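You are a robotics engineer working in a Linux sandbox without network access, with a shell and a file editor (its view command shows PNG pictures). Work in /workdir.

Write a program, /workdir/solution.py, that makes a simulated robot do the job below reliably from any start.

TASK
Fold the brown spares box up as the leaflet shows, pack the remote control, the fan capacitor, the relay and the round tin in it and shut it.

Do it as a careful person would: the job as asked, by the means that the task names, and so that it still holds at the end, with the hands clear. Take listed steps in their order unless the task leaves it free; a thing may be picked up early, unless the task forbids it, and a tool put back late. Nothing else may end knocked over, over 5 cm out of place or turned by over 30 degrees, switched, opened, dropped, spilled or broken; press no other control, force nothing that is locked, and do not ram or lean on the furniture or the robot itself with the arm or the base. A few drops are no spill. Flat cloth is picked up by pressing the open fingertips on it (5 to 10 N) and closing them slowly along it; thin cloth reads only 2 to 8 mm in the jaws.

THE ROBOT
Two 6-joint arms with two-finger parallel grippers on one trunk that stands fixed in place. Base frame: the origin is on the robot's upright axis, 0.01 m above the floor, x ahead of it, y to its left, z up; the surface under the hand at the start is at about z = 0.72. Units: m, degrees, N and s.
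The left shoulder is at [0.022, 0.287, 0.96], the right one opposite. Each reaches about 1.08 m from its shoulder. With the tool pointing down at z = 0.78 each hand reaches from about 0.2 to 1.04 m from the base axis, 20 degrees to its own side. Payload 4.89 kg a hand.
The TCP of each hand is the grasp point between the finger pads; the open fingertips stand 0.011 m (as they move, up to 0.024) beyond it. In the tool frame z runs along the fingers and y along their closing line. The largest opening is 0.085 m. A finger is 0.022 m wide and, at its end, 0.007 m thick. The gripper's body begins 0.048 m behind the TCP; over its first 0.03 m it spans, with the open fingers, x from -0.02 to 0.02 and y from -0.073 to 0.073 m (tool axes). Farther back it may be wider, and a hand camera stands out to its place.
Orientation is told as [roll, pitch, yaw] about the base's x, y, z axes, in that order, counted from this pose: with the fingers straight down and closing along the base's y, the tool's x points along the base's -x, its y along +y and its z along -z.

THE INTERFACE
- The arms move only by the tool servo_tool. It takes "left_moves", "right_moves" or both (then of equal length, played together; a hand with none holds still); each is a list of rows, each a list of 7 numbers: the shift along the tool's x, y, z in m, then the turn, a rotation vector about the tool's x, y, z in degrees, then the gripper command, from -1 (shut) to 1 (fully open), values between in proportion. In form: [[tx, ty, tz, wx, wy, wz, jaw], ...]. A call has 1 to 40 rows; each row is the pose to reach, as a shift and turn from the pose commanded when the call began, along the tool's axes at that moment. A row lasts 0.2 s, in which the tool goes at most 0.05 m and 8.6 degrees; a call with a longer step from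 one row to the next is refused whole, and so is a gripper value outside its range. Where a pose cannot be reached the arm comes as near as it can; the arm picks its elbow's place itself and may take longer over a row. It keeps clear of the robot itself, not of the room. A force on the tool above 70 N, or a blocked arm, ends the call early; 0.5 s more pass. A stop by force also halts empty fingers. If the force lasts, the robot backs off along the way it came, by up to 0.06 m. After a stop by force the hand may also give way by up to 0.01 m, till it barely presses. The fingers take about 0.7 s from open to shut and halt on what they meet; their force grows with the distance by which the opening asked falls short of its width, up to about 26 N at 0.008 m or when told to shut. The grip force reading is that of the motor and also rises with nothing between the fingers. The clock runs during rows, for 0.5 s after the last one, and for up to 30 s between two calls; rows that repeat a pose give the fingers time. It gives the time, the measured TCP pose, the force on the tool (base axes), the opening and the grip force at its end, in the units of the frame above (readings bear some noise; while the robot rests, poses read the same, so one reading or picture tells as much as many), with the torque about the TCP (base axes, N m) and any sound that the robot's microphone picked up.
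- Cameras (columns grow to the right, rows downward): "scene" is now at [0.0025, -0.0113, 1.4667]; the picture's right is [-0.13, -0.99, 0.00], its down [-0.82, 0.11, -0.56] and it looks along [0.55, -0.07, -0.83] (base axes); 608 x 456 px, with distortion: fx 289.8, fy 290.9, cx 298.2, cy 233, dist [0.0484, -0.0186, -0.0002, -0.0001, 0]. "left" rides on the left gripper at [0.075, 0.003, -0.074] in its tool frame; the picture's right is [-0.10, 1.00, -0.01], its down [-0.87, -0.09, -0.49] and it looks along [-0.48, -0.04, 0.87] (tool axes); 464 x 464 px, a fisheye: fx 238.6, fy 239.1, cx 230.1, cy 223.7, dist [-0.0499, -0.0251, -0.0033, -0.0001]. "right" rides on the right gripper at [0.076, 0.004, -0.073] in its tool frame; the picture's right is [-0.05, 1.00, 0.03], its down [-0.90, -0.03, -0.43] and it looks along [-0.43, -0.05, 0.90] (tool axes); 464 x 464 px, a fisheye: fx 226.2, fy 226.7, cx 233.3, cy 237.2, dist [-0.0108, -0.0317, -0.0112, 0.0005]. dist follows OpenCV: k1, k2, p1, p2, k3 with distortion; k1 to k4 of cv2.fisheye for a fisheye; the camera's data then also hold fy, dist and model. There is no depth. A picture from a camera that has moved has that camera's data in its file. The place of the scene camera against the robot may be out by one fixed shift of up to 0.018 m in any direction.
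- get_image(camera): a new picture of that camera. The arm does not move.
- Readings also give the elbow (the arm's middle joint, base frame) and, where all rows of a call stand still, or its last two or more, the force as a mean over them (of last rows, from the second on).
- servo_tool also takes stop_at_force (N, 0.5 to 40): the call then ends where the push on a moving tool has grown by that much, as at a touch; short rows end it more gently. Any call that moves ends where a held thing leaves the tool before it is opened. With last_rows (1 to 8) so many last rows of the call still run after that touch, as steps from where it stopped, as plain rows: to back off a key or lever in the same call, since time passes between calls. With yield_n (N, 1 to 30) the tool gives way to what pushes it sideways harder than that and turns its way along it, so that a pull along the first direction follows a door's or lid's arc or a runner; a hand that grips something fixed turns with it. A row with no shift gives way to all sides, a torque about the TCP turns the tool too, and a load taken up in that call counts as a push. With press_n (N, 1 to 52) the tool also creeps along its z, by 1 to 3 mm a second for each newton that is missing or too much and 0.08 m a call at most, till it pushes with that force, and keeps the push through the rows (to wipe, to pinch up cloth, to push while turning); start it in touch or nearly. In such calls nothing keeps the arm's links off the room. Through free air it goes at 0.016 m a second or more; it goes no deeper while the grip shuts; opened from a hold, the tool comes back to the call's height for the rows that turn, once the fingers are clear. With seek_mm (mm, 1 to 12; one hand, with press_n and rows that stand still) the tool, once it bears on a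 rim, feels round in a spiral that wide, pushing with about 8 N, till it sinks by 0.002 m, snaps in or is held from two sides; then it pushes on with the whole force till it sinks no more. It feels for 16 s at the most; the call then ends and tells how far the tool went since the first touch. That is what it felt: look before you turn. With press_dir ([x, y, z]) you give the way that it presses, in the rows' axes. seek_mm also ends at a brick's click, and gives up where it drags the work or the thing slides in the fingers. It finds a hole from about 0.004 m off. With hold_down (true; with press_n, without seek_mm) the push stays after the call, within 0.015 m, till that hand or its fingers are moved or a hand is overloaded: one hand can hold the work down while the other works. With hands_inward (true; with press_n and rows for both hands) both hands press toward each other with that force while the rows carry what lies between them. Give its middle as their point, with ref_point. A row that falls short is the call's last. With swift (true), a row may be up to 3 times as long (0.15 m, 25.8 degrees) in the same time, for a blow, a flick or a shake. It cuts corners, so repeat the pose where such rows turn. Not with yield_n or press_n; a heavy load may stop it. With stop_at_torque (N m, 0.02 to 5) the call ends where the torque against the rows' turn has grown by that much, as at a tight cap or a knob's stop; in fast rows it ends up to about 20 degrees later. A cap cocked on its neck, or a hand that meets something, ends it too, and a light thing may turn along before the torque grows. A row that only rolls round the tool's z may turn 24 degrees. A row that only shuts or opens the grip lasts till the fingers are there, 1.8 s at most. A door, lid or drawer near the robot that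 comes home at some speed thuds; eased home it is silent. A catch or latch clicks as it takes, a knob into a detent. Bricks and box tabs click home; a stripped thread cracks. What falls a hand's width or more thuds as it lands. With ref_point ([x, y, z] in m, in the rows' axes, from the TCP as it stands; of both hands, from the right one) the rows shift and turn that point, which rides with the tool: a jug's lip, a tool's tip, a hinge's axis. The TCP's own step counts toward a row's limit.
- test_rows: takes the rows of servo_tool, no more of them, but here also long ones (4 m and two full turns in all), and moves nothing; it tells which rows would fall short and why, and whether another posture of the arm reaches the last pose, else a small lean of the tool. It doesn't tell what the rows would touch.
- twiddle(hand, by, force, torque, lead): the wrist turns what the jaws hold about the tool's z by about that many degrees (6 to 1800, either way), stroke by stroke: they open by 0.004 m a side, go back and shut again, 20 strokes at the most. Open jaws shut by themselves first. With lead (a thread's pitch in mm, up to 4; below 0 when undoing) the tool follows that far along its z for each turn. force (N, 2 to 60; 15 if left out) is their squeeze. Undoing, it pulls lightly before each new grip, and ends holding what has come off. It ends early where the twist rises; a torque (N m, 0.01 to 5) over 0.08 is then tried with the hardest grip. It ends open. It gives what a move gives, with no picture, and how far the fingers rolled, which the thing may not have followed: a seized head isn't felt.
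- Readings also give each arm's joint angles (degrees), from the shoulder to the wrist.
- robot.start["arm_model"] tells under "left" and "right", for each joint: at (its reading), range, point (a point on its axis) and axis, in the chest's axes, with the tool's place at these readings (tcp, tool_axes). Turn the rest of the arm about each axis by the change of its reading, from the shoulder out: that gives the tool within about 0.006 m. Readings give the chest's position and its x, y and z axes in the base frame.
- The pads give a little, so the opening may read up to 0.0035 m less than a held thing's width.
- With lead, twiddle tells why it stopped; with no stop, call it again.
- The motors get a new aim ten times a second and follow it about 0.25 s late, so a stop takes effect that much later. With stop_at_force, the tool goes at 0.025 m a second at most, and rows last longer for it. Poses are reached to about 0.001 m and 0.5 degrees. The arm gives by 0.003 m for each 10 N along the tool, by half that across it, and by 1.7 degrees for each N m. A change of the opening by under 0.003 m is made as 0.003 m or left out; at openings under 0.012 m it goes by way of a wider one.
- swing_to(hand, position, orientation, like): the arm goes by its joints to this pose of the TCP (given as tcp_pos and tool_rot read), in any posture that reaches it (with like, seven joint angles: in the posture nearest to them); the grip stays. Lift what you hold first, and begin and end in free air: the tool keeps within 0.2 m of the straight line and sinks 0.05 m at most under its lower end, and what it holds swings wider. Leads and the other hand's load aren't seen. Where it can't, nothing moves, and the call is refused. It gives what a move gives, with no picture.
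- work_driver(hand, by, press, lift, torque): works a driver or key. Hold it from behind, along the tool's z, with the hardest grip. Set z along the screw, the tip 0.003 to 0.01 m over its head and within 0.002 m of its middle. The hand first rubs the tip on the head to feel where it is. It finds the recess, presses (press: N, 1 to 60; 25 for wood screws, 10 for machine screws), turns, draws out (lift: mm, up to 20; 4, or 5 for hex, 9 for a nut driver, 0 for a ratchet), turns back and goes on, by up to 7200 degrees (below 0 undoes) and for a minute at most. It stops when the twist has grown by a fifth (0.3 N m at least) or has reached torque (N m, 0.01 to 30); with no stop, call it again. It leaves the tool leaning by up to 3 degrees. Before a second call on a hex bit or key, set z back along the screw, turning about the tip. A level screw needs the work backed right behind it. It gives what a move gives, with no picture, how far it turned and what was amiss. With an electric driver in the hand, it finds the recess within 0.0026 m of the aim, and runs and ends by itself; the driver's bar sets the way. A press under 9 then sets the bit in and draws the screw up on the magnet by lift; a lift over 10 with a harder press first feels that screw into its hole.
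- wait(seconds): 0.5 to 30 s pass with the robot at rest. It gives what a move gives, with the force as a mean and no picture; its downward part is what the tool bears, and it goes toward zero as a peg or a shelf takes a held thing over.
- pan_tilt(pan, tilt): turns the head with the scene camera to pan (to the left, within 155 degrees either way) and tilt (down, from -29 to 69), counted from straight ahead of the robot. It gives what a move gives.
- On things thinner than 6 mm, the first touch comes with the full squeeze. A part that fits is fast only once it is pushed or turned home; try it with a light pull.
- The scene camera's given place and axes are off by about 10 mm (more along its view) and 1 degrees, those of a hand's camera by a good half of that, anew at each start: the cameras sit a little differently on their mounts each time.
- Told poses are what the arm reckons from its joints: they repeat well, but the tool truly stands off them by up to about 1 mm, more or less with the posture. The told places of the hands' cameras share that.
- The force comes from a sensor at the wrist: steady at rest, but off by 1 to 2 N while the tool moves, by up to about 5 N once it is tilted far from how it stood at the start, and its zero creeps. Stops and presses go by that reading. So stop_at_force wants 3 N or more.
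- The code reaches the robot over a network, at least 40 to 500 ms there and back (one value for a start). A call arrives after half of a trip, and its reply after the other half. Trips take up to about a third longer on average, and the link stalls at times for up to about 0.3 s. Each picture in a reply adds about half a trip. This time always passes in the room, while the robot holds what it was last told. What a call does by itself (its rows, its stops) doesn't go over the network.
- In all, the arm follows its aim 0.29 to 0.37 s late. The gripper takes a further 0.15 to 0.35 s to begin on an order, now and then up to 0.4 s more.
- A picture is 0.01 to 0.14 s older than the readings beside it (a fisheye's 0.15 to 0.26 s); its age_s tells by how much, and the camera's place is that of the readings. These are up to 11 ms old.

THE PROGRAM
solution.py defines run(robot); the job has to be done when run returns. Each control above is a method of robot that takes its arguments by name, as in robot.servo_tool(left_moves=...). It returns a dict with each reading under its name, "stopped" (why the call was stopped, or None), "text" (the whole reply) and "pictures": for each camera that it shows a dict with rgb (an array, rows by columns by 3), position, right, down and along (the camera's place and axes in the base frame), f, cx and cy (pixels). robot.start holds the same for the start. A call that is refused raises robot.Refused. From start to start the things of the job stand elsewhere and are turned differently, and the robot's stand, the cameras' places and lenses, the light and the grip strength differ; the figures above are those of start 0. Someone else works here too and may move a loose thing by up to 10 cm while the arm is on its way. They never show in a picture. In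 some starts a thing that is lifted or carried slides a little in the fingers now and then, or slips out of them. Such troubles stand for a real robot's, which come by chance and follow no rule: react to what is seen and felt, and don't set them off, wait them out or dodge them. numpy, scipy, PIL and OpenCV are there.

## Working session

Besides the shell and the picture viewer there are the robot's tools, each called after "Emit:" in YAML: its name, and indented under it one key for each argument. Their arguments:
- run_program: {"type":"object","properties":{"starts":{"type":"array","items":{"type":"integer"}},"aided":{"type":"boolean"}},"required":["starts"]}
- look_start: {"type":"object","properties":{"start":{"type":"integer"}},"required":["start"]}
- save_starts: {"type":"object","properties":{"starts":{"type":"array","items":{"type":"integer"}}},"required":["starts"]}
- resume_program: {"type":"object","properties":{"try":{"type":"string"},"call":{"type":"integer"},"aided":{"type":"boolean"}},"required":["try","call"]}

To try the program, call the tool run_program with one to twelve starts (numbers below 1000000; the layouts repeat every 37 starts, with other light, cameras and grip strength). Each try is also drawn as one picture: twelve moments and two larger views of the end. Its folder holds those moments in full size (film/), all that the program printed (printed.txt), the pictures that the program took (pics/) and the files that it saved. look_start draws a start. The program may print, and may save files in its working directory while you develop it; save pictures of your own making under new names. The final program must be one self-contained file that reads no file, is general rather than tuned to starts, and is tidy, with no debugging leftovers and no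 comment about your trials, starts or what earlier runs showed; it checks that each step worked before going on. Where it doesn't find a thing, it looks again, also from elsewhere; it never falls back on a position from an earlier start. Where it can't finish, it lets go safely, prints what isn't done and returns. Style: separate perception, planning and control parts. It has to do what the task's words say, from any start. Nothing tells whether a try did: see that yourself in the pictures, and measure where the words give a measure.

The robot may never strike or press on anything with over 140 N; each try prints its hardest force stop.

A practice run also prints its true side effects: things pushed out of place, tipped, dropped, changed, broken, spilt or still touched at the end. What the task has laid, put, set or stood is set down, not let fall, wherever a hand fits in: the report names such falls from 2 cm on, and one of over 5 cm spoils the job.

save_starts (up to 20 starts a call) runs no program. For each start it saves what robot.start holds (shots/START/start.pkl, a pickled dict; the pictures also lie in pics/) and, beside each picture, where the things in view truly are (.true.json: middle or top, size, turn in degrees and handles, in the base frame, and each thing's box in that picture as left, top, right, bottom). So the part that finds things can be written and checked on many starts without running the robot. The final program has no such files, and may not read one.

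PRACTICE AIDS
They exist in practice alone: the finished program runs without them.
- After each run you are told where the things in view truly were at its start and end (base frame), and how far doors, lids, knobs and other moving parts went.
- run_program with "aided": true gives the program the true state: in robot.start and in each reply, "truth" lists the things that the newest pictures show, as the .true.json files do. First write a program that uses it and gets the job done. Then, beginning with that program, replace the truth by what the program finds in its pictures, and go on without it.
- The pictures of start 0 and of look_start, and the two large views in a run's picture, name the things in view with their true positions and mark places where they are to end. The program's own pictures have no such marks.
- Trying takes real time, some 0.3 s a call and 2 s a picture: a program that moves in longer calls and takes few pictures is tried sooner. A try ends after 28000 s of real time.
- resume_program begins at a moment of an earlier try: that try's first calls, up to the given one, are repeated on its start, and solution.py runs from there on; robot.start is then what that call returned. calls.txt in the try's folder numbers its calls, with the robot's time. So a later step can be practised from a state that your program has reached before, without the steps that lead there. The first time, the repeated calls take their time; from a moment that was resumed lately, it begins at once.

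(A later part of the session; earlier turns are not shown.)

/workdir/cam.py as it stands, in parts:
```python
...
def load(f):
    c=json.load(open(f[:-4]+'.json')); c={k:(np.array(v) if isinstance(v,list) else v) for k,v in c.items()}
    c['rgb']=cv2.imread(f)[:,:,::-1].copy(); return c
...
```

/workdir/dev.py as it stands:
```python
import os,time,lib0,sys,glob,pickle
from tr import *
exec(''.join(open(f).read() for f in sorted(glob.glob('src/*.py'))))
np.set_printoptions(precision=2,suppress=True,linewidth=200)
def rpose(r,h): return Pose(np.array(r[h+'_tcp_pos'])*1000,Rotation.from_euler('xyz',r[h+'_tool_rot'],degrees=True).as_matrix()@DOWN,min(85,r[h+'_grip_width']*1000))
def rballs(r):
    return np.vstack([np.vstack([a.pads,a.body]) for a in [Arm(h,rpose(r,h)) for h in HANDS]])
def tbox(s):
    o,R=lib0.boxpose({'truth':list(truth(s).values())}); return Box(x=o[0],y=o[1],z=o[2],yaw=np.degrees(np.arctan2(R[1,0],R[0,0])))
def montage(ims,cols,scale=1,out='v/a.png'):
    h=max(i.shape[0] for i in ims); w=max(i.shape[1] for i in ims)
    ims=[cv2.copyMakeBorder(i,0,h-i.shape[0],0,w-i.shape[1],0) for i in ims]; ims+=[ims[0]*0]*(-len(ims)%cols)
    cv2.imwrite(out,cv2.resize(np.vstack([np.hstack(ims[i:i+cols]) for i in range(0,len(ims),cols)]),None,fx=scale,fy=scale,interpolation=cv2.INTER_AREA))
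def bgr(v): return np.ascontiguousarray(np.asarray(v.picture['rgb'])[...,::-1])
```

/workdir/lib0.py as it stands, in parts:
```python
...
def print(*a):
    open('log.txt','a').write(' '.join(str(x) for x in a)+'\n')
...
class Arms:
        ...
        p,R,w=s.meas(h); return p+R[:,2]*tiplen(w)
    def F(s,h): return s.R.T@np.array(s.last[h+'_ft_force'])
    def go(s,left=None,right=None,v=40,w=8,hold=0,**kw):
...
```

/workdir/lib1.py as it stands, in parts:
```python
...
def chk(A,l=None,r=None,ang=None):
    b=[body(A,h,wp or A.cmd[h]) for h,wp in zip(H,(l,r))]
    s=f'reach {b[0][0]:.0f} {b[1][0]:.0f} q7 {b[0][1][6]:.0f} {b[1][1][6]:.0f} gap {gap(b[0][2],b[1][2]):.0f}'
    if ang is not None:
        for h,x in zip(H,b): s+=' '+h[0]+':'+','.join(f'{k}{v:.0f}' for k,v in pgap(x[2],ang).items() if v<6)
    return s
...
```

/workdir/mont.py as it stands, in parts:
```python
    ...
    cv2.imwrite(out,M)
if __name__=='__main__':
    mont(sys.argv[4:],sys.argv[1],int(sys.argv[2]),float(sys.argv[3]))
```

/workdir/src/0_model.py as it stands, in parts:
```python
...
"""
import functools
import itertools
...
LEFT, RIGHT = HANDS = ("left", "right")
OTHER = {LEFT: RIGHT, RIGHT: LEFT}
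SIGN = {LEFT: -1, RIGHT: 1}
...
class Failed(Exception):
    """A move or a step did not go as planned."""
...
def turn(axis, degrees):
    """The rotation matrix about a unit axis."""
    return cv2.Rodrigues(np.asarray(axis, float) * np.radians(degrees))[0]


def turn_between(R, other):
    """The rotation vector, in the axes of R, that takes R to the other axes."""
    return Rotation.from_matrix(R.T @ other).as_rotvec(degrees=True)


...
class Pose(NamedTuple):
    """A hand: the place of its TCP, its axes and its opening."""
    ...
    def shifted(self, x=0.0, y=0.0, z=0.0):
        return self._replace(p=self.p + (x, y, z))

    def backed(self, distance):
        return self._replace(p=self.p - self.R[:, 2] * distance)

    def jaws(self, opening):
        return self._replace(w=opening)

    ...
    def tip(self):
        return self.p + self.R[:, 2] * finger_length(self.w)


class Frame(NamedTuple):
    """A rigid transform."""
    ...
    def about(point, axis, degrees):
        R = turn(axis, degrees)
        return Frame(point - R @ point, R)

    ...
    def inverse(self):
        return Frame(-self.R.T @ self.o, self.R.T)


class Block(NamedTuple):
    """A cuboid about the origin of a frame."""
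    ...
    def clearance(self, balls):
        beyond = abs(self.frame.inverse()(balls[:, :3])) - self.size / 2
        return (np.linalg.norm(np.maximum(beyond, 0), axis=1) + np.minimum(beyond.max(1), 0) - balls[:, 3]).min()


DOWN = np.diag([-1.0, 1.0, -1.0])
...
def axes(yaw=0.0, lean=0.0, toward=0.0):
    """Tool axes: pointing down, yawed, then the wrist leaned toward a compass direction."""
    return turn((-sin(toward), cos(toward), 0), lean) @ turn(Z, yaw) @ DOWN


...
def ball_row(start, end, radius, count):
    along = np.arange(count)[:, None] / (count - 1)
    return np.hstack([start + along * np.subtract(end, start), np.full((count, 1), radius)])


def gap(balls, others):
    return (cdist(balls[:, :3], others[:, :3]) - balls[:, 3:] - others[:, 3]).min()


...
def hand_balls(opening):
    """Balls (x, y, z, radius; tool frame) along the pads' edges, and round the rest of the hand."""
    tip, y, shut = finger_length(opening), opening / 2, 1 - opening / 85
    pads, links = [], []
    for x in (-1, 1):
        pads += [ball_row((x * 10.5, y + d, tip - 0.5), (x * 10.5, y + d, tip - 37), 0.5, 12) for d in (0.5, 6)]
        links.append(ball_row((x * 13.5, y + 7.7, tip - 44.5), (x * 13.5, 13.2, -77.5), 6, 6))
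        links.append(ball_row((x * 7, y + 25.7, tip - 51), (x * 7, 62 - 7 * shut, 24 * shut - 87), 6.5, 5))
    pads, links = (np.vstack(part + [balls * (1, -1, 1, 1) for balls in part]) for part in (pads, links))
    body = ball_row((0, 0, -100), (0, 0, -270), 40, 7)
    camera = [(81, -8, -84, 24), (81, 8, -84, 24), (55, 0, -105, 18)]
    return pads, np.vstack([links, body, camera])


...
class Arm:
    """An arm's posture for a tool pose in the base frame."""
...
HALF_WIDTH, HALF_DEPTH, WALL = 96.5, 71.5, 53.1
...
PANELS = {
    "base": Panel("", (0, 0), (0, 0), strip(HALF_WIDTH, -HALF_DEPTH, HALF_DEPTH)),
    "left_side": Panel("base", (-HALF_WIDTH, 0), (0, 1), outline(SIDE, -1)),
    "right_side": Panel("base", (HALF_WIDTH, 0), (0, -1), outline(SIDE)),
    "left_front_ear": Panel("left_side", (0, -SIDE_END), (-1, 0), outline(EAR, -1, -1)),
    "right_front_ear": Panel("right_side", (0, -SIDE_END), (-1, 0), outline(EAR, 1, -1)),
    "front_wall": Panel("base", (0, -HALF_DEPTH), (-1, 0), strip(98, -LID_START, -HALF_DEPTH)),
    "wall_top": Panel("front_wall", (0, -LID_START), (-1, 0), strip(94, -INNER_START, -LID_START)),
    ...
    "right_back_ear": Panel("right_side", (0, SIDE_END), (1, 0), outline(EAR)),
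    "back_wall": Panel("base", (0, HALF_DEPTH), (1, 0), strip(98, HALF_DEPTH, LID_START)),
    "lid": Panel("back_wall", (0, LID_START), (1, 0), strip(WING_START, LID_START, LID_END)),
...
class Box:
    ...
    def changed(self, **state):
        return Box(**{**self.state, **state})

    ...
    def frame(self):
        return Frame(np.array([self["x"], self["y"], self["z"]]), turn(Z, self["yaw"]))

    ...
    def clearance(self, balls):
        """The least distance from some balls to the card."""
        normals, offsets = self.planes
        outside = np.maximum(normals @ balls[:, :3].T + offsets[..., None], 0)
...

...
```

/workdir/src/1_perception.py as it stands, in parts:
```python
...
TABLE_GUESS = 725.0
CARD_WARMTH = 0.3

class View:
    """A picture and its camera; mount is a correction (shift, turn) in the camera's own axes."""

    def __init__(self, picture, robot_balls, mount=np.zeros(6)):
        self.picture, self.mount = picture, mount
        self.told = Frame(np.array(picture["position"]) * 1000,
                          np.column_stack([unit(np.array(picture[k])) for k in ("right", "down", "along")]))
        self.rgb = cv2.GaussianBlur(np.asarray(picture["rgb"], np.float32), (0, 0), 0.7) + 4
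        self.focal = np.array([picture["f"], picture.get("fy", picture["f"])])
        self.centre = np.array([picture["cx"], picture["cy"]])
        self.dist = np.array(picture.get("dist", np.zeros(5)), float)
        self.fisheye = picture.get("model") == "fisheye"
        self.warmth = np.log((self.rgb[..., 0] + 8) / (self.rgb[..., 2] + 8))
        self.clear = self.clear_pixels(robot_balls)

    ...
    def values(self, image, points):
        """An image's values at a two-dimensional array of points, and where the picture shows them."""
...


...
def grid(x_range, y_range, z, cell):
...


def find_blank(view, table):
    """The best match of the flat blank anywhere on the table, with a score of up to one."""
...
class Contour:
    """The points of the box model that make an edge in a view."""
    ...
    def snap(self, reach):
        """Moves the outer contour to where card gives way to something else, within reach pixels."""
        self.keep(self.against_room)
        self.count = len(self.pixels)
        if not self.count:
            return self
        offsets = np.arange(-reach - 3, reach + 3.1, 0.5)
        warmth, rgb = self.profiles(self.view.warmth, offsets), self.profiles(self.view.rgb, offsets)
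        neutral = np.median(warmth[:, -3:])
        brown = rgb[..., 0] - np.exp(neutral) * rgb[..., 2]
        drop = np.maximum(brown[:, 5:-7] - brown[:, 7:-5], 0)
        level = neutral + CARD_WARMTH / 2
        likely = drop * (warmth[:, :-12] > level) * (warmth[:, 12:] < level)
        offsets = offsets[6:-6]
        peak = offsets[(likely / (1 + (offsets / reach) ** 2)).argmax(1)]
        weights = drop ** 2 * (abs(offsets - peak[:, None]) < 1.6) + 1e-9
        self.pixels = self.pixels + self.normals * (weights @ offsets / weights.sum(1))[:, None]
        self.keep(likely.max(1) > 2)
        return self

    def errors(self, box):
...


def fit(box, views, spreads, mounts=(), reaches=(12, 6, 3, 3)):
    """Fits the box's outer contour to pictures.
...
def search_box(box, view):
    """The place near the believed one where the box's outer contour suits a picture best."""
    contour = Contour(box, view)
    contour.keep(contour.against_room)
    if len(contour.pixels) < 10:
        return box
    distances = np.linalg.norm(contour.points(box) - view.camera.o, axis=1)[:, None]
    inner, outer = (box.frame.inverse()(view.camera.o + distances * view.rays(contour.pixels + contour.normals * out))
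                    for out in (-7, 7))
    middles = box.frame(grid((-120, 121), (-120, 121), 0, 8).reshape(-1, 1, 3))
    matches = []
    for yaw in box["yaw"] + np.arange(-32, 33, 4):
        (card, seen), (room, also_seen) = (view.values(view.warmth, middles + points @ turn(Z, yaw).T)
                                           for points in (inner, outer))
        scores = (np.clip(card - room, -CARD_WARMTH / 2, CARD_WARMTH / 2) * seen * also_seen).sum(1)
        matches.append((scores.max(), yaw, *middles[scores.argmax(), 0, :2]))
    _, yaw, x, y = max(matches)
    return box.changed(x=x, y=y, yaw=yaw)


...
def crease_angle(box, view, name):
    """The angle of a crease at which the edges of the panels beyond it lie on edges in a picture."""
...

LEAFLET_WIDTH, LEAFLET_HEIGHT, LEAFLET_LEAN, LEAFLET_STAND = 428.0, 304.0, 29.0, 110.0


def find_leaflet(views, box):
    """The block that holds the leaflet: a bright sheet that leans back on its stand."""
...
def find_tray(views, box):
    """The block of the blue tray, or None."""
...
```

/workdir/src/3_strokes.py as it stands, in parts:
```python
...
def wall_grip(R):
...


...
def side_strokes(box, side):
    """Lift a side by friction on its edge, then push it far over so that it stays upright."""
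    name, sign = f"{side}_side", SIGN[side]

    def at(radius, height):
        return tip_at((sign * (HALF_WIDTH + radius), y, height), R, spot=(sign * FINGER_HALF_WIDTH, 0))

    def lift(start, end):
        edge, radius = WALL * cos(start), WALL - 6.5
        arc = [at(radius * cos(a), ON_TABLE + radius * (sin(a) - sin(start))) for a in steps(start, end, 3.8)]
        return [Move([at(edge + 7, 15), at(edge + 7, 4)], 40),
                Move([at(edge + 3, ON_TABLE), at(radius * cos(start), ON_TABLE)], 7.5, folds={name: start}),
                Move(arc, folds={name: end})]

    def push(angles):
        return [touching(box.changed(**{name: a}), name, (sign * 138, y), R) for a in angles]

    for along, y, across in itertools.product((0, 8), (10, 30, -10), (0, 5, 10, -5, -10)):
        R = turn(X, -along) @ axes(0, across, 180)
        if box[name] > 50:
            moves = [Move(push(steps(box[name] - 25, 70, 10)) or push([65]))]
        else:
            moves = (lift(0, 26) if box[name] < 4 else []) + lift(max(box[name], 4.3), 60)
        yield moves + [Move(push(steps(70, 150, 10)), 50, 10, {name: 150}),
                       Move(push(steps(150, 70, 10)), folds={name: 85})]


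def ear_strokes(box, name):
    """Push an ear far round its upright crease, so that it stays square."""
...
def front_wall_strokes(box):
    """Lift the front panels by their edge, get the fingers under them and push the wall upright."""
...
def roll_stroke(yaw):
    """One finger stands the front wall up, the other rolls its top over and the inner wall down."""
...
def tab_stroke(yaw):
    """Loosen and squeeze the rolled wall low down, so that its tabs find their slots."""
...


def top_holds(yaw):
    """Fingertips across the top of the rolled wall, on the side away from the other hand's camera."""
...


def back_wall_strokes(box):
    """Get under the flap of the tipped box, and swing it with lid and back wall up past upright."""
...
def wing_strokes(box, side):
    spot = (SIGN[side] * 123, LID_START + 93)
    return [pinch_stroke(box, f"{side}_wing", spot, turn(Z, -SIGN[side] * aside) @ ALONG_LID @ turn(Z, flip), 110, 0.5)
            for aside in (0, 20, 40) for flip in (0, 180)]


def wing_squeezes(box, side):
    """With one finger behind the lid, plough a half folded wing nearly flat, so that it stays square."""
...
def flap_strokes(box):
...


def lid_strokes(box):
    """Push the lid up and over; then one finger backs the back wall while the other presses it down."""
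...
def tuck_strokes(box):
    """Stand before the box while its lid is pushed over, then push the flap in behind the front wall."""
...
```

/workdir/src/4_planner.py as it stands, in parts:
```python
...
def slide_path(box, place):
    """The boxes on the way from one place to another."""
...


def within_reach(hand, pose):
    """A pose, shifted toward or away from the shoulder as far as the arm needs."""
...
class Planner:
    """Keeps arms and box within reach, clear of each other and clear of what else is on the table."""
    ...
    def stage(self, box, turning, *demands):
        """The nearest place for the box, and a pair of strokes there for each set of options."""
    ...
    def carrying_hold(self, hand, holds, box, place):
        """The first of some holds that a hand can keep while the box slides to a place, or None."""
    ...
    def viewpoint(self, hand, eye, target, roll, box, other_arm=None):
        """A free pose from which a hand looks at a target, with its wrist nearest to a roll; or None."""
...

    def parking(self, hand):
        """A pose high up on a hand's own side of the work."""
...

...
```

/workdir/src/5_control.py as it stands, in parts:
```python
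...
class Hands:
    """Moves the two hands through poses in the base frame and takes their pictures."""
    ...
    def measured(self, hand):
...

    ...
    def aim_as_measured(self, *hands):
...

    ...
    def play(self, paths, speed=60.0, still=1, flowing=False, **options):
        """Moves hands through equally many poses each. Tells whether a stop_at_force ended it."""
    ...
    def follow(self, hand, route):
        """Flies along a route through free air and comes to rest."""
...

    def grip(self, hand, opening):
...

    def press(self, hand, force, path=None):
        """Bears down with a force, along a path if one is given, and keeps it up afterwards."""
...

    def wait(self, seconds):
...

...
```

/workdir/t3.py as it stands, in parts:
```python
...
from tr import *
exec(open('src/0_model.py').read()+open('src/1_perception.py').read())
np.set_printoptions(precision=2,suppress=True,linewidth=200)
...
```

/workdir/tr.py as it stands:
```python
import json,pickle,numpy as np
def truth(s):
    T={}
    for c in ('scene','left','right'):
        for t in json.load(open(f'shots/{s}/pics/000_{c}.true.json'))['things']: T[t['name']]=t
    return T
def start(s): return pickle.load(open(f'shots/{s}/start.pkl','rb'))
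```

```bash
cd /workdir && python3 - <<'E'
s=open('src/1_perception.py').read()
s=s.replace('''

LEAFLET_WIDTH,''','''

def locate(box, view, loose, unknown):
    """The box as a picture shows it, or None. Loose creases may be a little off, unknown ones anywhere."""
    place = dict(x=6, y=6, yaw=2)
    for search in (False, True):
        found, _ = fit(search_box(box, view) if search else box, [view], place, reaches=(12, 6))
        for name in unknown:
            found = found.changed(**{name: crease_angle(found, view, name)})
        found, (share,) = fit(found, [view], {**place, **dict.fromkeys(loose, 1.5)}, reaches=(6, 3, 3))
        if share > 0.6:
            return found
    return None


LEAFLET_WIDTH,''',1)
open('src/1_perception.py','w').write(s)
E
cat > src/6_job.py <<'E'


# ======================================================================================
# The job
# ======================================================================================

ATTEMPTS = 3
SURVEY = {LEFT: (((-50, 110, 290), -60), ((-30, 50, 280), 60), ((-190, 200, 230), 0)),
          RIGHT: (((-20, -90, 280), 60), ((-40, -120, 270), -60), ((-110, -260, 240), 0))}
LOOKS = {
    "base": ((0, 20, 0), ((-20, 70, 240), (-20, 130, 250), (-90, 190, 280))),
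    "front": ((0, -50, 0), ((0, -120, 210), (-20, -190, 230), (-90, -240, 270))),
    "lid": ((0, 100, 50), ((-20, 170, 330), (-40, 240, 340), (-150, 220, 320))),
}


def require(condition, trouble):
    if not condition:
        raise Failed(trouble)


class Worker:
    """The skills that the steps share: seeing the box, holding it, sliding it and making strokes."""

    def __init__(self, robot):
        self.hands = Hands(robot)
        self.box = self.planner = None
        self.holds = {}
        self.locked = False

    def travel(self, hand, goal, may_park=True):
        """Takes a hand to a pose; the other one makes way unless it holds the box."""
        other, start = OTHER[hand], self.hands.measured(hand).jaws(self.hands.aim[hand].w)
        has_room = gap(Arm(hand, goal).body, self.hands.arm(other).body) > -ARM_GAP
        route = has_room and self.planner.route(hand, start, goal, self.box, self.hands.arm(other))
        if not route:
            require(may_park and other not in self.holds, f"the {hand} hand has no free way")
            self.travel(other, self.planner.parking(other), False)
            return self.travel(hand, goal, False)
        self.hands.follow(hand, route)
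        if np.linalg.norm(route[-1].p - goal.p) > 1:
            self.hands.play({hand: [goal]})

    def perform(self, **strokes):
        """Makes the moves of one hand, or of both together."""
        for moves in zip(*strokes.values()):
            paths = {hand: [self.box.frame(pose) for pose in move.poses] for hand, move in zip(strokes, moves)}
            self.hands.play(paths, moves[0].speed)
            self.box = self.box.changed(**moves[0].folds)
            if moves[0].dwell:
                self.hands.wait(moves[0].dwell)

    def stroke(self, hand, moves):
        self.travel(hand, self.box.frame(moves[0].poses[0]))
        self.perform(**{hand: moves})

    def view_from(self, hand, eye, target, roll=None):
        """A picture from about an eye point, or None where the hand can't get there."""
        holder = self.hands.arm(OTHER[hand]) if OTHER[hand] in self.holds else None
        roll = self.hands.arm(hand).roll if roll is None else roll
        pose = self.planner.viewpoint(hand, eye, target, roll, self.box, holder)
        if pose is None:
            return None
        self.travel(hand, pose)
        return self.hands.view(hand)

    def look(self, hand, *unknown):
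        """Sees where the box stands and how far the named creases are folded."""
        target, eyes = LOOKS["front" if hand == RIGHT else "lid" if self.box["back_wall"] > 10 else "base"]
        loose = [name for name in PANELS if self.box[name] > 2 and not (self.locked and name in ROLLED)]
        for eye in eyes:
            view = self.view_from(hand, *self.box.frame([eye, target]))
            found = view and locate(self.box, view, loose, unknown)
            if found:
                self.box = found
                return view
        raise Failed("the box is not to be seen")

    def let_go(self, *hands):
        for hand in hands:
            hold = self.holds.pop(hand, None)
            if hold:
                opened = self.hands.aim[hand].jaws(hold[0].poses[0].w)
                if opened.w:
                    self.hands.grip(hand, opened.w)
                self.hands.play({hand: [opened.shifted(z=20)]})
                self.hands.aim_as_measured(hand)

    def take_hold(self, hand, hold):
        """Sets a hand on the box, without bearing down yet."""
        self.let_go(hand)
        self.stroke(hand, hold)
        self.holds[hand] = hold

    def slide(self, place, hand, hold):
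        """Slides the box to a place, if possible with a hold that is wanted there."""
        options = [(RIGHT, WALL_GRIPS)] if self.locked else [(LEFT, BACK_HOLDS), (RIGHT, FRONT_HOLDS)]
        for hand, holds in [(hand, [hold])] + options:
            hold = self.planner.carrying_hold(hand, holds, self.box, place)
            if hold:
                break
        require(hold, "the box can't be slid")
        self.let_go(*HANDS)
        self.travel(OTHER[hand], self.planner.parking(OTHER[hand]))
        self.take_hold(hand, hold)
        path = [passed.frame(hold[-1].poses[-1]) for passed in slide_path(self.box, place)]
        if self.locked:
            self.hands.play({hand: path}, 50)
        else:
            self.hands.press(hand, 14)
            self.hands.press(hand, 14, [self.hands.aim[hand].shifted(*place.frame.o - self.box.frame.o)])
        self.box = place

    def prepare(self, holder, holds, force, strokes, *more):
        """Brings the box to where a stroke fits and holds it down there. Gives the strokes chosen."""
        worker = OTHER[holder]
        holds = sorted(holds, key=lambda hold: hold is not self.holds.get(holder))
        place, pair, *rest = self.planner.stage(self.box, self.locked, {worker: list(strokes), holder: holds}, *more)
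        if place is not self.box or self.holds.get(holder) is not pair[holder]:
            if place is not self.box:
                self.slide(place, holder, pair[holder])
            if self.holds.get(holder) is not pair[holder]:
                self.let_go(worker)
                self.take_hold(holder, pair[holder])
            self.hands.press(holder, force)
            self.look(worker)
        return pair[worker], *rest

    def withdraw(self):
        """Lets go of the box and backs both hands off."""
        for hand in sorted(HANDS, key=self.holds.__contains__):
            self.hands.aim_as_measured(hand)
            self.let_go(hand)
            self.hands.grip(hand, max(self.hands.aim[hand].w, self.hands.measured(hand).w + 8))
            self.hands.play({hand: [within_reach(hand, self.hands.aim[hand].backed(70))]}, 40)


class Job(Worker):
    """The steps, in the leaflet's order. Each raises Failed unless it is seen or felt to have worked."""

    def steps(self):
        def both(label, step):
            return [(label.format(side), functools.partial(step, side)) for side in HANDS]

        return [("find the blank", self.survey),
                *both("fold up the {} side", self.fold_side),
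                *both("fold in the {} front ear", self.fold_front_ear),
                ("fold up the front wall", self.fold_front_wall),
                ("roll the front wall over and lock it", self.lock_front_wall),
                *both("fold in the {} back ear", self.fold_back_ear),
                ("fold up the back wall", self.fold_back_wall),
                *both("fold in the lid's {} wing", self.fold_wing),
                ("fold in the lid's flap", self.fold_flap),
                ("shut the box", self.shut)]

    def glance(self):
        """Finds blank and leaflet roughly, turning the head where they are not in sight."""
        views = [self.hands.view(camera) for camera in (LEFT, RIGHT, "scene")]
        matches = [find_blank(view, TABLE_GUESS) for view in views]
        for pan in (35, -35, 0):
            if max(score for score, _ in matches) < 0.45:
                self.hands.robot.pan_tilt(pan=pan, tilt=50)
                views.append(self.hands.view("scene"))
                matches.append(find_blank(views[-1], TABLE_GUESS))
        (score, box), view = max(zip(matches, views), key=lambda match: match[0][0] + 0.1 * match[1].fisheye)
        require(score > 0.4, "the blank is not to be seen")
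        self.box, _ = fit(box, [view], dict(x=20, y=20, z=20, yaw=5))
        self.planner = Planner(self.box, find_leaflet(views, self.box), None)
        return views

    def survey(self):
        """Measures the blank from several sides, which also shows how the cameras truly sit."""
        overviews = self.glance()
        views = [self.view_from(hand, *self.box.frame([eye, (0, -SIGN[hand] * 40, 0)]), roll)
                 for hand in HANDS for eye, roll in SURVEY[hand]]
        views = [view for view in views if view]
        mounts = [self.hands.mounts[hand] for hand in HANDS]
        box, shares = fit(search_box(self.box, views[0]), views, dict(x=20, y=20, z=20, yaw=5), mounts, (20, 10, 5, 3, 3))
        require(min(shares) > 0.5, "the pictures of the blank don't agree")
        fit(box, overviews[2:], {}, [self.hands.mounts["scene"]], (20, 10, 5, 3))
        views += overviews
        self.box, self.planner = box, Planner(box, find_leaflet(views, box), find_tray(views, box))

    def check_fold(self, hand, name, least):
        self.look(hand, name)
        require(self.box[name] >= least, f"it stands at {self.box[name]:.0f} degrees")

    def fold_side(self, side):
        self.stroke(LEFT, *self.prepare(RIGHT, FRONT_HOLDS, 40, side_strokes(self.box, side)))
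        self.check_fold(LEFT, f"{side}_side", 78)

    def fold_front_ear(self, side):
        self.stroke(RIGHT, *self.prepare(LEFT, BACK_HOLDS, 30, ear_strokes(self.box, f"{side}_front_ear")))
        self.check_fold(RIGHT, f"{side}_front_ear", 72)

    def fold_front_wall(self):
        self.stroke(RIGHT, *self.prepare(LEFT, BACK_HOLDS, 30, front_wall_strokes(self.box)))
        self.check_fold(RIGHT, "front_wall", 42)

    def lock_front_wall(self):
        yaw = 180
        tabs = tab_stroke(yaw)
        roll, lock = self.prepare(LEFT, BACK_HOLDS, 30, [roll_stroke(yaw)], {LEFT: top_holds(yaw), RIGHT: [tabs]})
        self.hands.clicks = 0
        self.stroke(RIGHT, roll)
        self.holds[RIGHT] = wall_grip(axes(yaw))
        self.take_hold(LEFT, lock[LEFT])
        self.hands.press(LEFT, 38)
        for _ in range(4):
            self.perform(right=tabs)
            if self.hands.clicks >= 2:
                break
        self.let_go(LEFT, RIGHT)
        self.check_fold(RIGHT, "front_wall", 84)
        self.box, self.locked = self.box.changed(**ROLLED), True

    def fold_back_ear(self, side):
        self.stroke(LEFT, *self.prepare(RIGHT, WALL_GRIPS, 25, ear_strokes(self.box, f"{side}_back_ear")))
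        self.check_fold(LEFT, f"{side}_back_ear", 80)

    def fold_back_wall(self):
        moves, = self.prepare(RIGHT, WALL_GRIPS, 25, back_wall_strokes(self.box))
        self.travel(LEFT, self.box.frame(moves[0].poses[0].shifted(z=10)))
        self.hands.press(RIGHT, 2)
        level = self.hands.aim[RIGHT]
        edge = self.box.frame((0, WALL_FRONT, 0))
        tipping = [Frame.about(edge, self.box.frame.R[:, 0], angle)(level) for angle in range(0, 9, 2)]
        self.hands.play({RIGHT: tipping})
        self.perform(left=moves[:2])
        self.hands.play({RIGHT: tipping[::-1]})
        self.hands.press(RIGHT, 25)
        self.perform(left=moves[2:])
        self.check_fold(LEFT, "back_wall", 35)

    def fold_wing(self, side):
        if self.box[f"{side}_wing"] < 45:
            self.stroke(LEFT, *self.prepare(RIGHT, WALL_GRIPS, 25, wing_strokes(self.box, side)))
            self.check_fold(LEFT, f"{side}_wing", 45)
        self.stroke(LEFT, *self.prepare(RIGHT, WALL_GRIPS, 25, wing_squeezes(self.box, side)))
        self.check_fold(LEFT, f"{side}_wing", 88)

    def fold_flap(self):
        self.stroke(LEFT, *self.prepare(RIGHT, WALL_GRIPS, 25, flap_strokes(self.box)))
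        self.check_fold(LEFT, "flap", 50)

    def shut(self):
        place, pair = self.planner.stage(self.box, True, {LEFT: list(lid_strokes(self.box)), RIGHT: tuck_strokes(self.box)})
        if place is not self.box:
            self.slide(place, RIGHT, WALL_GRIPS[0])
        self.let_go(*HANDS)
        self.look(LEFT)
        lid, tuck = pair[LEFT], pair[RIGHT]
        self.stroke(RIGHT, tuck[:1])
        self.stroke(LEFT, lid[:3])
        self.perform(right=tuck[1:3])
        self.perform(left=lid[3:4], right=tuck[3:4])
        self.perform(right=tuck[4:])
        self.perform(left=lid[4:])
        self.check_fold(RIGHT, "lid", 86)


def attempt(job, label, step):
    """Tries a step until it has worked. Tells whether it has."""
    for _ in range(ATTEMPTS):
        try:
            step()
            return True
        except (Failed, job.hands.robot.Refused) as trouble:
            print(f"{label}: {trouble}")
            with contextlib.suppress(Failed, job.hands.robot.Refused):
                job.withdraw()
    return False


def run(robot):
    job = Job(robot)
    left_to_do = job.steps()
    while left_to_do and attempt(job, *left_to_do[0]):
        del left_to_do[0]
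    print("Not done: " + "; ".join(label for label, _ in left_to_do) if left_to_do else "The box is packed and shut.")
E
sed -i 's/^import functools/import contextlib\nimport functools/' src/0_model.py
cat > mk_scene.py <<'E'
from dev import *
out={}
for s in range(37):
    r=start(s); b=tbox(s); views=[View(r['pictures'][c],rballs(r),np.zeros(6)) for c in ('left','scene','right')]
    t=time.time(); _,q=fit(b,views[:2],{},[v.mount for v in views[:2]],(20,12,6,3))
    L=find_leaflet(views,b); tr_=find_tray(views,b); T=truth(s)['blue picking tray']
    tray=Block(Frame(np.array(T['centre'])*1000,turn(Z,T['yaw'])),np.array(T['size'])*1000)
    out[s]=(tuple(L.frame),L.size,tuple(tray.frame),tray.size)
    print(s,np.array(q),b.frame.inverse()(L.frame(L.size*(-.5,0,-.5)))[:2].round(),tr_ and ((tr_.frame.o-tray.frame.o)[:2].round().tolist(),(np.sort(tr_.size)-np.sort(tray.size))[1:].round().tolist()),round(time.time()-t))
pickle.dump(out,open('scenes.pkl','wb'))
E
python3 mk_scene.py
```

```text
0 [0.82 0.9 ] [309. 103.] ([-2.0, 1.0], [13.0, 14.0]) 1
1 [0.97 0.91] [253.   7.] ([4.0, -1.0], [7.0, 7.0]) 1
2 [0.84 1.  ] [ 244. -120.] ([2.0, -2.0], [8.0, 5.0]) 1
3 [0.98 0.99] [226.   4.] ([2.0, -3.0], [4.0, 12.0]) 1
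4 [0.99 0.89] [ 225. -143.] ([-0.0, 4.0], [5.0, 0.0]) 1
5 [0.95 0.99] [195.  57.] ([0.0, -4.0], [9.0, 7.0]) 1
6 [0.98 0.92] [ 307. -111.] ([-5.0, 5.0], [18.0, 19.0]) 1
7 [0.95 0.98] [207.  93.] ([1.0, 2.0], [8.0, 10.0]) 1
8 [0.97 0.98] [286.  48.] ([1.0, -1.0], [5.0, 4.0]) 1
9 [0.99 0.99] [ 227. -124.] ([1.0, -2.0], [8.0, 7.0]) 1
10 [0.59 1.  ] [256.  92.] ([1.0, -4.0], [13.0, 5.0]) 1
11 [0.95 0.95] [ 244. -182.] ([0.0, -1.0], [10.0, 12.0]) 1
12 [0.97 0.99] [224. -56.] ([2.0, 4.0], [5.0, 4.0]) 1
13 [0.98 1.  ] [184.  33.] ([-2.0, -1.0], [9.0, 14.0]) 1
14 [0.95 0.98] [235. -39.] ([1.0, 3.0], [11.0, 7.0]) 1
15 [1.   0.99] [219. -47.] ([2.0, -2.0], [6.0, 8.0]) 1
16 [0.61 0.99] [231. 143.] ([5.0, -2.0], [6.0, 5.0]) 1
17 [0.95 0.94] [228. -91.] ([1.0, 3.0], [6.0, 6.0]) 1Traceback (most recent call last):
  File "/workdir/mk_scene.py", line 6, in <module>
    L=find_leaflet(views,b); tr_=find_tray(views,b); T=truth(s)['blue picking tray']
                                                       ~~~~~~~~^^^^^^^^^^^^^^^^^^^^^
KeyError: 'blue picking tray'
```

```bash
cd /workdir && sed -i "s/T=truth(s)\['blue picking tray'\]/T=truth(s).get('blue picking tray')/; s/    tray=Block(Frame/    tray=tr_ if not T else Block(Frame/; s/tuple(tray.frame),tray.size)/tuple(tr_.frame),tr_.size)/" mk_scene.py && python3 mk_scene.py | tail -19 && cat >> dev.py <<'E'
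def draw(box,v,snap=3,scale=2):
    im=cv2.resize(bgr(v),None,fx=scale,fy=scale); c=Contour(box,v); P=lambda q:tuple(np.int32(((q+.5)*scale-.5).round()))
    for q,a in zip(c.pixels,c.against_room): cv2.circle(im,P(q),2,(0,0,255) if a else (255,0,0),-1)
    c.snap(snap)
    for q,e in zip(c.pixels,c.errors(box)): cv2.circle(im,P(q),2,(0,255,0) if abs(e)<1.2 else (0,255,255),-1)
    im[cv2.resize(v.clear,None,fx=scale,fy=scale)<.9]//=2
    return im
E
cat > t4.py <<'E'
from dev import *
ims=[]
for s in (10,16,19,24,35,38):
    r=start(s); b=tbox(s); v=View(r['pictures']['left'],rballs(r),np.zeros(6)); print(fit(b,[v],{},[v.mount],(20,12,6,3))[1],v.mount); ims.append(draw(b,v))
montage(ims,3,.65)
E
python3 t4.py
```

```text
18 [0.96 1.  ] [260. 134.] ([0.0, 0.0], [0.0, 0.0]) 1
19 [0.16 0.99] [ -65. -142.] ([7.0, 1.0], [8.0, 15.0]) 1
20 [0.97 0.95] [265.  52.] ([0.0, 0.0], [0.0, 0.0]) 1
21 [0.96 0.92] [-148.   -6.] ([2.0, -4.0], [5.0, 4.0]) 1
22 [0.96 1.  ] [228.  80.] ([5.0, -2.0], [5.0, 7.0]) 1
23 [0.95 1.  ] [299. -18.] ([0.0, 0.0], [0.0, 0.0]) 1
24 [0.56 0.99] [258. -48.] ([2.0, 0.0], [9.0, 11.0]) 1
25 [0.82 0.93] [289.  49.] ([2.0, 1.0], [10.0, 12.0]) 1
26 [0.96 0.99] [204.  65.] ([2.0, -2.0], [9.0, 9.0]) 1
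27 [0.96 0.98] [ 175. -103.] ([-0.0, 0.0], [8.0, 8.0]) 1
28 [0.97 0.99] [252. -76.] ([2.0, -0.0], [8.0, 6.0]) 1
29 [0.97 0.97] [222. -25.] ([2.0, -1.0], [7.0, 11.0]) 1
30 [0.95 0.83] [234.  34.] ([-2.0, -2.0], [9.0, 10.0]) 1
31 [0.97 0.91] [295.  35.] ([1.0, -2.0], [6.0, 8.0]) 1
32 [0.98 0.86] [ 137. -151.] ([2.0, 4.0], [7.0, 8.0]) 1
33 [0.97 0.98] [228.  45.] ([1.0, 2.0], [5.0, 7.0]) 1
34 [0.98 0.93] [249. -14.] ([3.0, 2.0], [4.0, 6.0]) 1
35 [0.44 0.82] [260. -33.] ([-1.0, -1.0], [10.0, 6.0]) 2
36 [0.97 0.87] [ 217. -100.] ([-1.0, 4.0], [4.0, 4.0]) 2
[np.float64(0.5853658536585366)] [ 6.33  3.72  9.19 -0.27 -0.32 -0.05]
[np.float64(0.6078431372549019)] [ 1.71 10.22  2.22  0.03  0.05 -0.05]
[np.float64(0.16483516483516483)] [  4.16  -1.9  -13.06  -0.06   0.17  -0.07]
[np.float64(0.5648854961832062)] [ 3.22  2.22  4.65 -1.03 -0.66  0.04]
[np.float64(0.4421768707482993)] [ 9.3   0.88  2.31 -1.11 -1.24  0.28]
[np.float64(0.5078534031413613)] [-3.34  2.98  4.53  0.02  0.02 -0.1 ]
```

View /workdir/v/a.png

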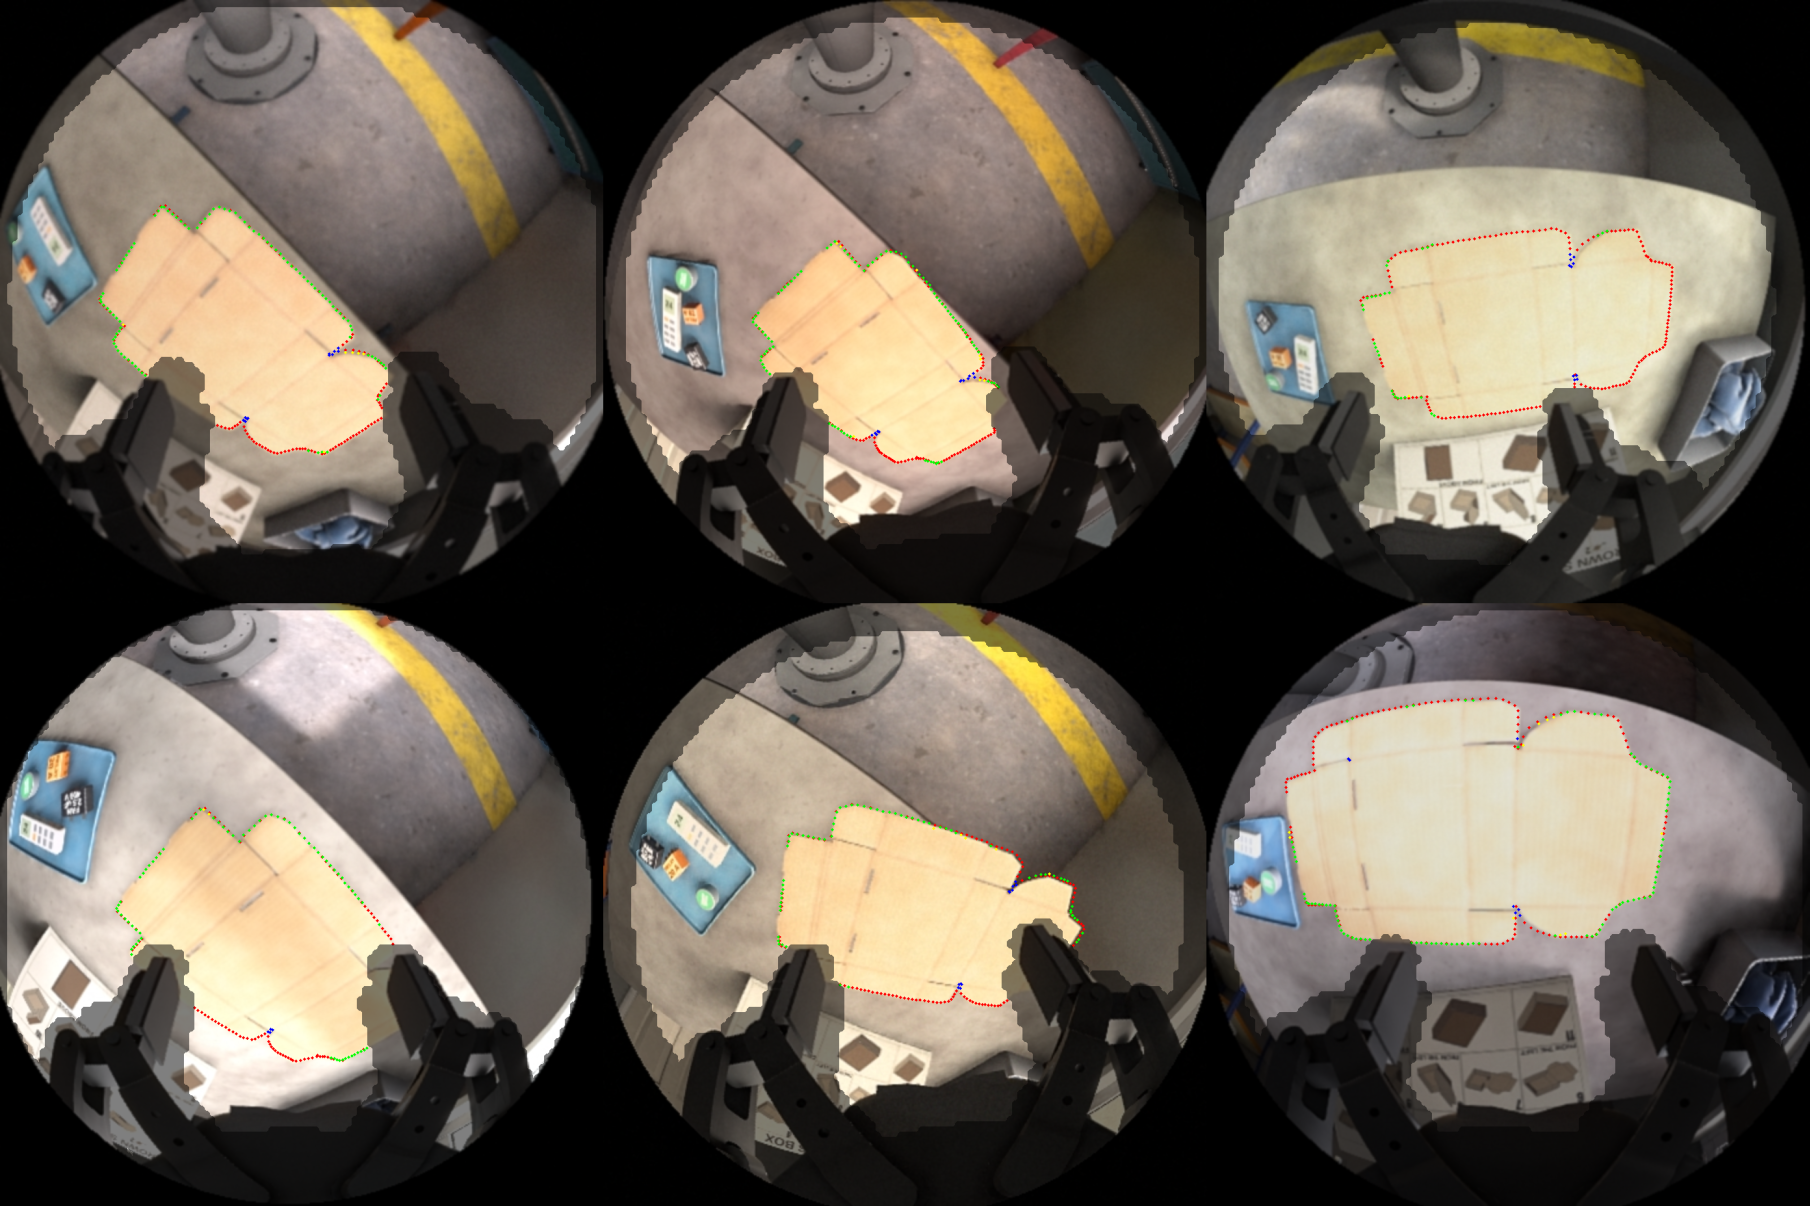

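```bash
cd /workdir && cat > t5.py <<'E'
from dev import *
for s in (10,16,19,24,35,38,0):
    r=start(s); b=tbox(s); v=View(r['pictures']['left'],rballs(r),np.zeros(6))
    c,ok=v.values(v.rgb-4,b.frame(grid((-80,80),(-165,280),3,1))); c=c[ok]
    o=np.argsort(c[:,1]); print(s,[tuple(x.mean(0).round().astype(int).tolist()) for x in np.array_split(c[o],40)[::6]], np.asarray(r['pictures']['left']['rgb']).max())
E
python3 t5.py
```

```text
10 [(224, 182, 145), (245, 202, 156), (248, 209, 162), (250, 216, 170), (252, 221, 175), (253, 224, 178), (253, 227, 182)] 255
16 [(238, 187, 139), (254, 211, 154), (254, 223, 166), (254, 229, 173), (255, 232, 176), (255, 234, 178), (255, 237, 182)] 255
19 [(228, 205, 162), (234, 217, 172), (234, 222, 180), (234, 226, 186), (235, 227, 190), (235, 229, 193), (236, 231, 196)] 247
24 [(234, 197, 156), (254, 219, 170), (254, 226, 178), (255, 230, 182), (255, 237, 190), (255, 245, 201), (255, 252, 215)] 255
35 [(236, 198, 152), (253, 220, 165), (253, 224, 170), (253, 228, 174), (254, 230, 177), (254, 231, 179), (254, 233, 182)] 255
38 [(214, 186, 156), (226, 209, 177), (227, 213, 182), (226, 215, 187), (225, 217, 191), (225, 219, 194), (226, 221, 198)] 243
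0 [(213, 187, 154), (226, 200, 162), (226, 204, 166), (226, 207, 169), (226, 209, 172), (226, 211, 174), (227, 213, 177)] 250
```

```bash
cd /workdir && python3 - <<'E'
s=open('src/1_perception.py').read()
s=s.replace('''class View:''','''def unclipped(rgb):
    """A picture with the red put back that overexposed card has lost."""
    red, green, blue = np.moveaxis(rgb, -1, 0)
    clipped = np.clip((red / max(np.percentile(red, 99), 205) - 0.96) / 0.025, 0, 1)
    return np.dstack([red + clipped * np.maximum(1.17 * green - red, 0), green, blue]).astype(np.float32)


class View:''')
s=s.replace('cv2.GaussianBlur(np.asarray(picture["rgb"], np.float32), (0, 0), 0.7) + 4','unclipped(cv2.GaussianBlur(np.asarray(picture["rgb"], np.float32), (0, 0), 0.7)) + 4')
s=s.replace('''        level = neutral + CARD_WARMTH / 2
        likely = drop * (warmth[:, :-12] > level) * (warmth[:, 12:] < level)
''','''        inside, outside = (warmth[:, :-12] - neutral) / CARD_WARMTH, (warmth[:, 12:] - neutral) / CARD_WARMTH
        likely = drop * (inside > 0.25) * (outside < 0.65) * (inside - outside > 0.25)
''')
s=s.replace('''.reshape(-1, 1, 3)
        yaws =''','''.reshape(-1, 1, 3)
        feet = feet[box.frame.inverse()(feet[:, 0])[:, 0] > HALF_WIDTH]
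        yaws =''')
open('src/1_perception.py','w').write(s)
s=open('src/0_model.py').read()
s=s.replace('''    body = ball_row((0, 0, -100), (0, 0, -270), 40, 7)
''','''    palm, body = ball_row((0, -20, -68), (0, 20, -68), 20, 3), ball_row((0, 0, -100), (0, 0, -270), 40, 7)
''').replace("[links, body, camera]","[links, palm, body, camera]")
open('src/0_model.py','w').write(s)
E
python3 t4.py; python3 mk_scene.py | awk '{print $1,$2,$3,$4,$5,$6,$7}' | cut -c1-34 | paste - - - -
cat > mock.py <<'E'
"""Kinematic dry run of the whole job on a layout."""
from dev import *
import dev,builtins
SC=pickle.load(open('scenes.pkl','rb'))
class Mock:
    class Refused(Exception): pass
    def __init__(s,n):
        r=start(n); s.P={h:rpose(r,h) for h in HANDS}; s.t=0; s.calls=0; s.worst={}; s.job=None; s.start=s.reply()
    def reply(s):
        r=dict(stopped=None,text='')
        for h,p in s.P.items(): r.update({h+'_tcp_pos':p.p/1000,h+'_tool_rot':Rotation.from_matrix(p.R@DOWN).as_euler('xyz',degrees=True),h+'_grip_width':p.w/1000,h+'_ft_force':[0,0,0]})
        return r
    def note(s,k,v): s.worst[k]=min(s.worst.get(k,999),v)
    def servo_tool(s,left_moves=None,right_moves=None,**kw):
        M={h:m for h,m in zip(HANDS,(left_moves,right_moves)) if m}; P0=dict(s.P); n=len(list(M.values())[0]); assert 0<n<=40
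        for i in range(n):
            for h,m in M.items():
                r=np.array(m[i]); q=Pose(P0[h].p+P0[h].R@r[:3]*1000,P0[h].R@turn(r[3:6],1),(r[6]+1)*42.5)
                assert np.linalg.norm(q.p-s.P[h].p)<50 and np.linalg.norm(turn_between(q.R,s.P[h].R))<8.6
                s.P[h]=q
            A={h:Arm(h,s.P[h]) for h in HANDS}; s.note('gap',gap(A[LEFT].balls,A[RIGHT].balls))
            for h in M:
                a=A[h]; s.note('far',a.far_slack); s.note('near',a.near_slack); s.note('roll',176-abs(a.roll))
                for k,b in zip(('leaf','bin'),s.job.planner.obstacles): s.note(k,b.clearance(a.balls)+6)
        if 'press_n' in kw:
            for h in M:
                if s.P[h].tip[2]-s.job.box['z']<30: s.P[h]=s.P[h].shifted(z=s.job.box['z']+3.5-Arm(h,s.P[h]).pads[:,2].min())
        s.t+=n*.2+.8; s.calls+=1; return s.reply()
    def wait(s,seconds): s.t+=seconds; return s.reply()
def dry(n,verbose=False):
    m=Mock(n); job=m.job=Job(m); b=tbox(n); sc=SC[n%37]
    dev.find_leaflet=lambda *a:Block(Frame(*sc[0]),sc[1]); dev.find_tray=lambda *a:Block(Frame(*sc[2]),sc[3])
    dev.find_blank=lambda *a:(1,b); dev.fit=lambda box,views,*a,**k:(box,[1]*len(views)); dev.search_box=dev.locate=lambda box,*a:box
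    class V: fisheye=True
    job.hands.view=lambda *a:V
    ev=[]; sl=job.slide; vf=job.view_from
    def slide(p,*a): q=b.frame.inverse()(p.frame.o); ev.append(f"slide({q[0]:.0f},{q[1]:.0f},{p['yaw']-b['yaw']:.0f})"); sl(p,*a)
    def view_from(*a,**k):
        v=vf(*a,**k)
        if v is None: ev.append('noview')
        return v
    job.slide=slide; job.view_from=view_from; out=f'{n}:'; t0=time.time()
    if 'mock_items' in globals(): mock_items(n,job,m)
    for i,(label,step) in enumerate(job.steps()):
        m.worst={}; ev.clear(); fail=False; t=time.time()
        try: step()
        except Failed as e: ev.append('FAIL '+str(e)); fail=True
        ev+=[f'{k}{v:.0f}' for k,v in m.worst.items() if v<-1]
        if time.time()-t>8: ev.append(f'{time.time()-t:.0f}s')
        if ev: out+=f" [{i} {' '.join(ev)}]"
        if fail: break
    print(out,f'T={m.t:.0f} calls={m.calls} cpu={time.time()-t0:.0f}',flush=True); return job
if __name__=='__main__':
    from multiprocessing import Pool
    L=list(map(int,sys.argv[1:])) or list(range(37))
    def f(n): dry(n)
    with Pool(2) as p: p.map(f,L,1)
E
export OMP_NUM_THREADS=1 OPENBLAS_NUM_THREADS=1; python3 mock.py 6 0
```

```text
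[np.float64(0.9146341463414634)] [ 6.37 -1.15 10.35 -0.88 -0.4  -0.16]
[np.float64(0.9215686274509803)] [ 3.14  9.38  1.47 -0.07 -0.07 -0.06]
[np.float64(0.8833333333333333)] [  3.    -5.19 -13.31  -0.33  -0.04  -0.25]
[np.float64(0.9312977099236641)] [ 4.05  7.74  0.8  -0.22 -0.58  0.2 ]
[np.float64(0.7808219178082192)] [  2.36 -12.43   2.71  -2.7   -0.26  -0.97]
[np.float64(0.8157894736842105)] [-4.21  1.23 -2.18 -0.44 -0.02  0.23]
0 [0.88 0.91] [309. 103.] ([-2.0, 	1 [0.97 0.92] [249. 7.] ([4.0, -1.	2 [0.94 1. ] [ 248. -118.]	3 [0.98 0.99] [226. 4.] ([2.0, -3.
4 [0.99 0.98] [ 221. -147.] ([-0.0	5 [0.95 1. ] [195. 57.] ([0.0,	6 [0.98 0.99] [ 307. -111.] ([-5.0	7 [0.95 1. ] [207. 93.] ([1.0,
8 [0.97 0.99] [285. 49.] ([1.0, -1	9 [0.98 0.99] [ 227. -124.] ([1.0,	10 [0.91 1. ] [264. 101.] ([1.0,	11 [0.95 0.95] [ 244. -182.] ([0.0
12 [0.96 0.98] [224. -56.] ([2.0, 	13 [0.98 1. ] [184. 33.] ([-2.0,	14 [0.96 0.99] [235. -39.] ([1.0, 	15 [1. 1.] [219. -47.] ([2.0, -2.0
16 [0.92 1. ] [231. 143.] ([5.0,	17 [0.93 0.96] [231. -89.] ([1.0, 	18 [0.96 1. ] [260. 134.] ([0.0,	19 [0.88 1. ] [ 386. -291.]
20 [0.97 0.98] [265. 52.] ([0.0, 0	21 [0.94 0.97] [ 209. -328.] ([2.0	22 [0.96 0.99] [230. 85.] ([5.0, -	23 [0.91 1. ] [304. -19.] ([0.0,
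24 [0.93 1. ] [258. -48.] ([2.0,	25 [0.93 0.94] [289. 49.] ([0.0, -	26 [0.96 0.99] [204. 65.] ([2.0, -	27 [0.95 0.99] [ 175. -103.] ([-0.
28 [0.99 0.99] [252. -76.] ([2.0, 	29 [0.97 1. ] [222. -25.] ([2.0,	30 [0.96 0.92] [234. 34.] ([0.0, -	31 [0.98 0.94] [295. 35.] ([1.0, -
32 [0.97 0.99] [ 137. -147.] ([-1.	33 [0.97 0.98] [228. 44.] ([1.0, 2	34 [0.99 0.94] [249. -14.] ([3.0, 	35 [0.78 0.9 ] [262. -27.] ([3.0,
36 [0.96 0.94] [ 217. -100.] ([-1.			
0: [7 FAIL the hands can't get at the box 16s] T=297 calls=127 cpu=18
6: [7 FAIL the hands can't get at the box 18s] T=295 calls=127 cpu=20
```

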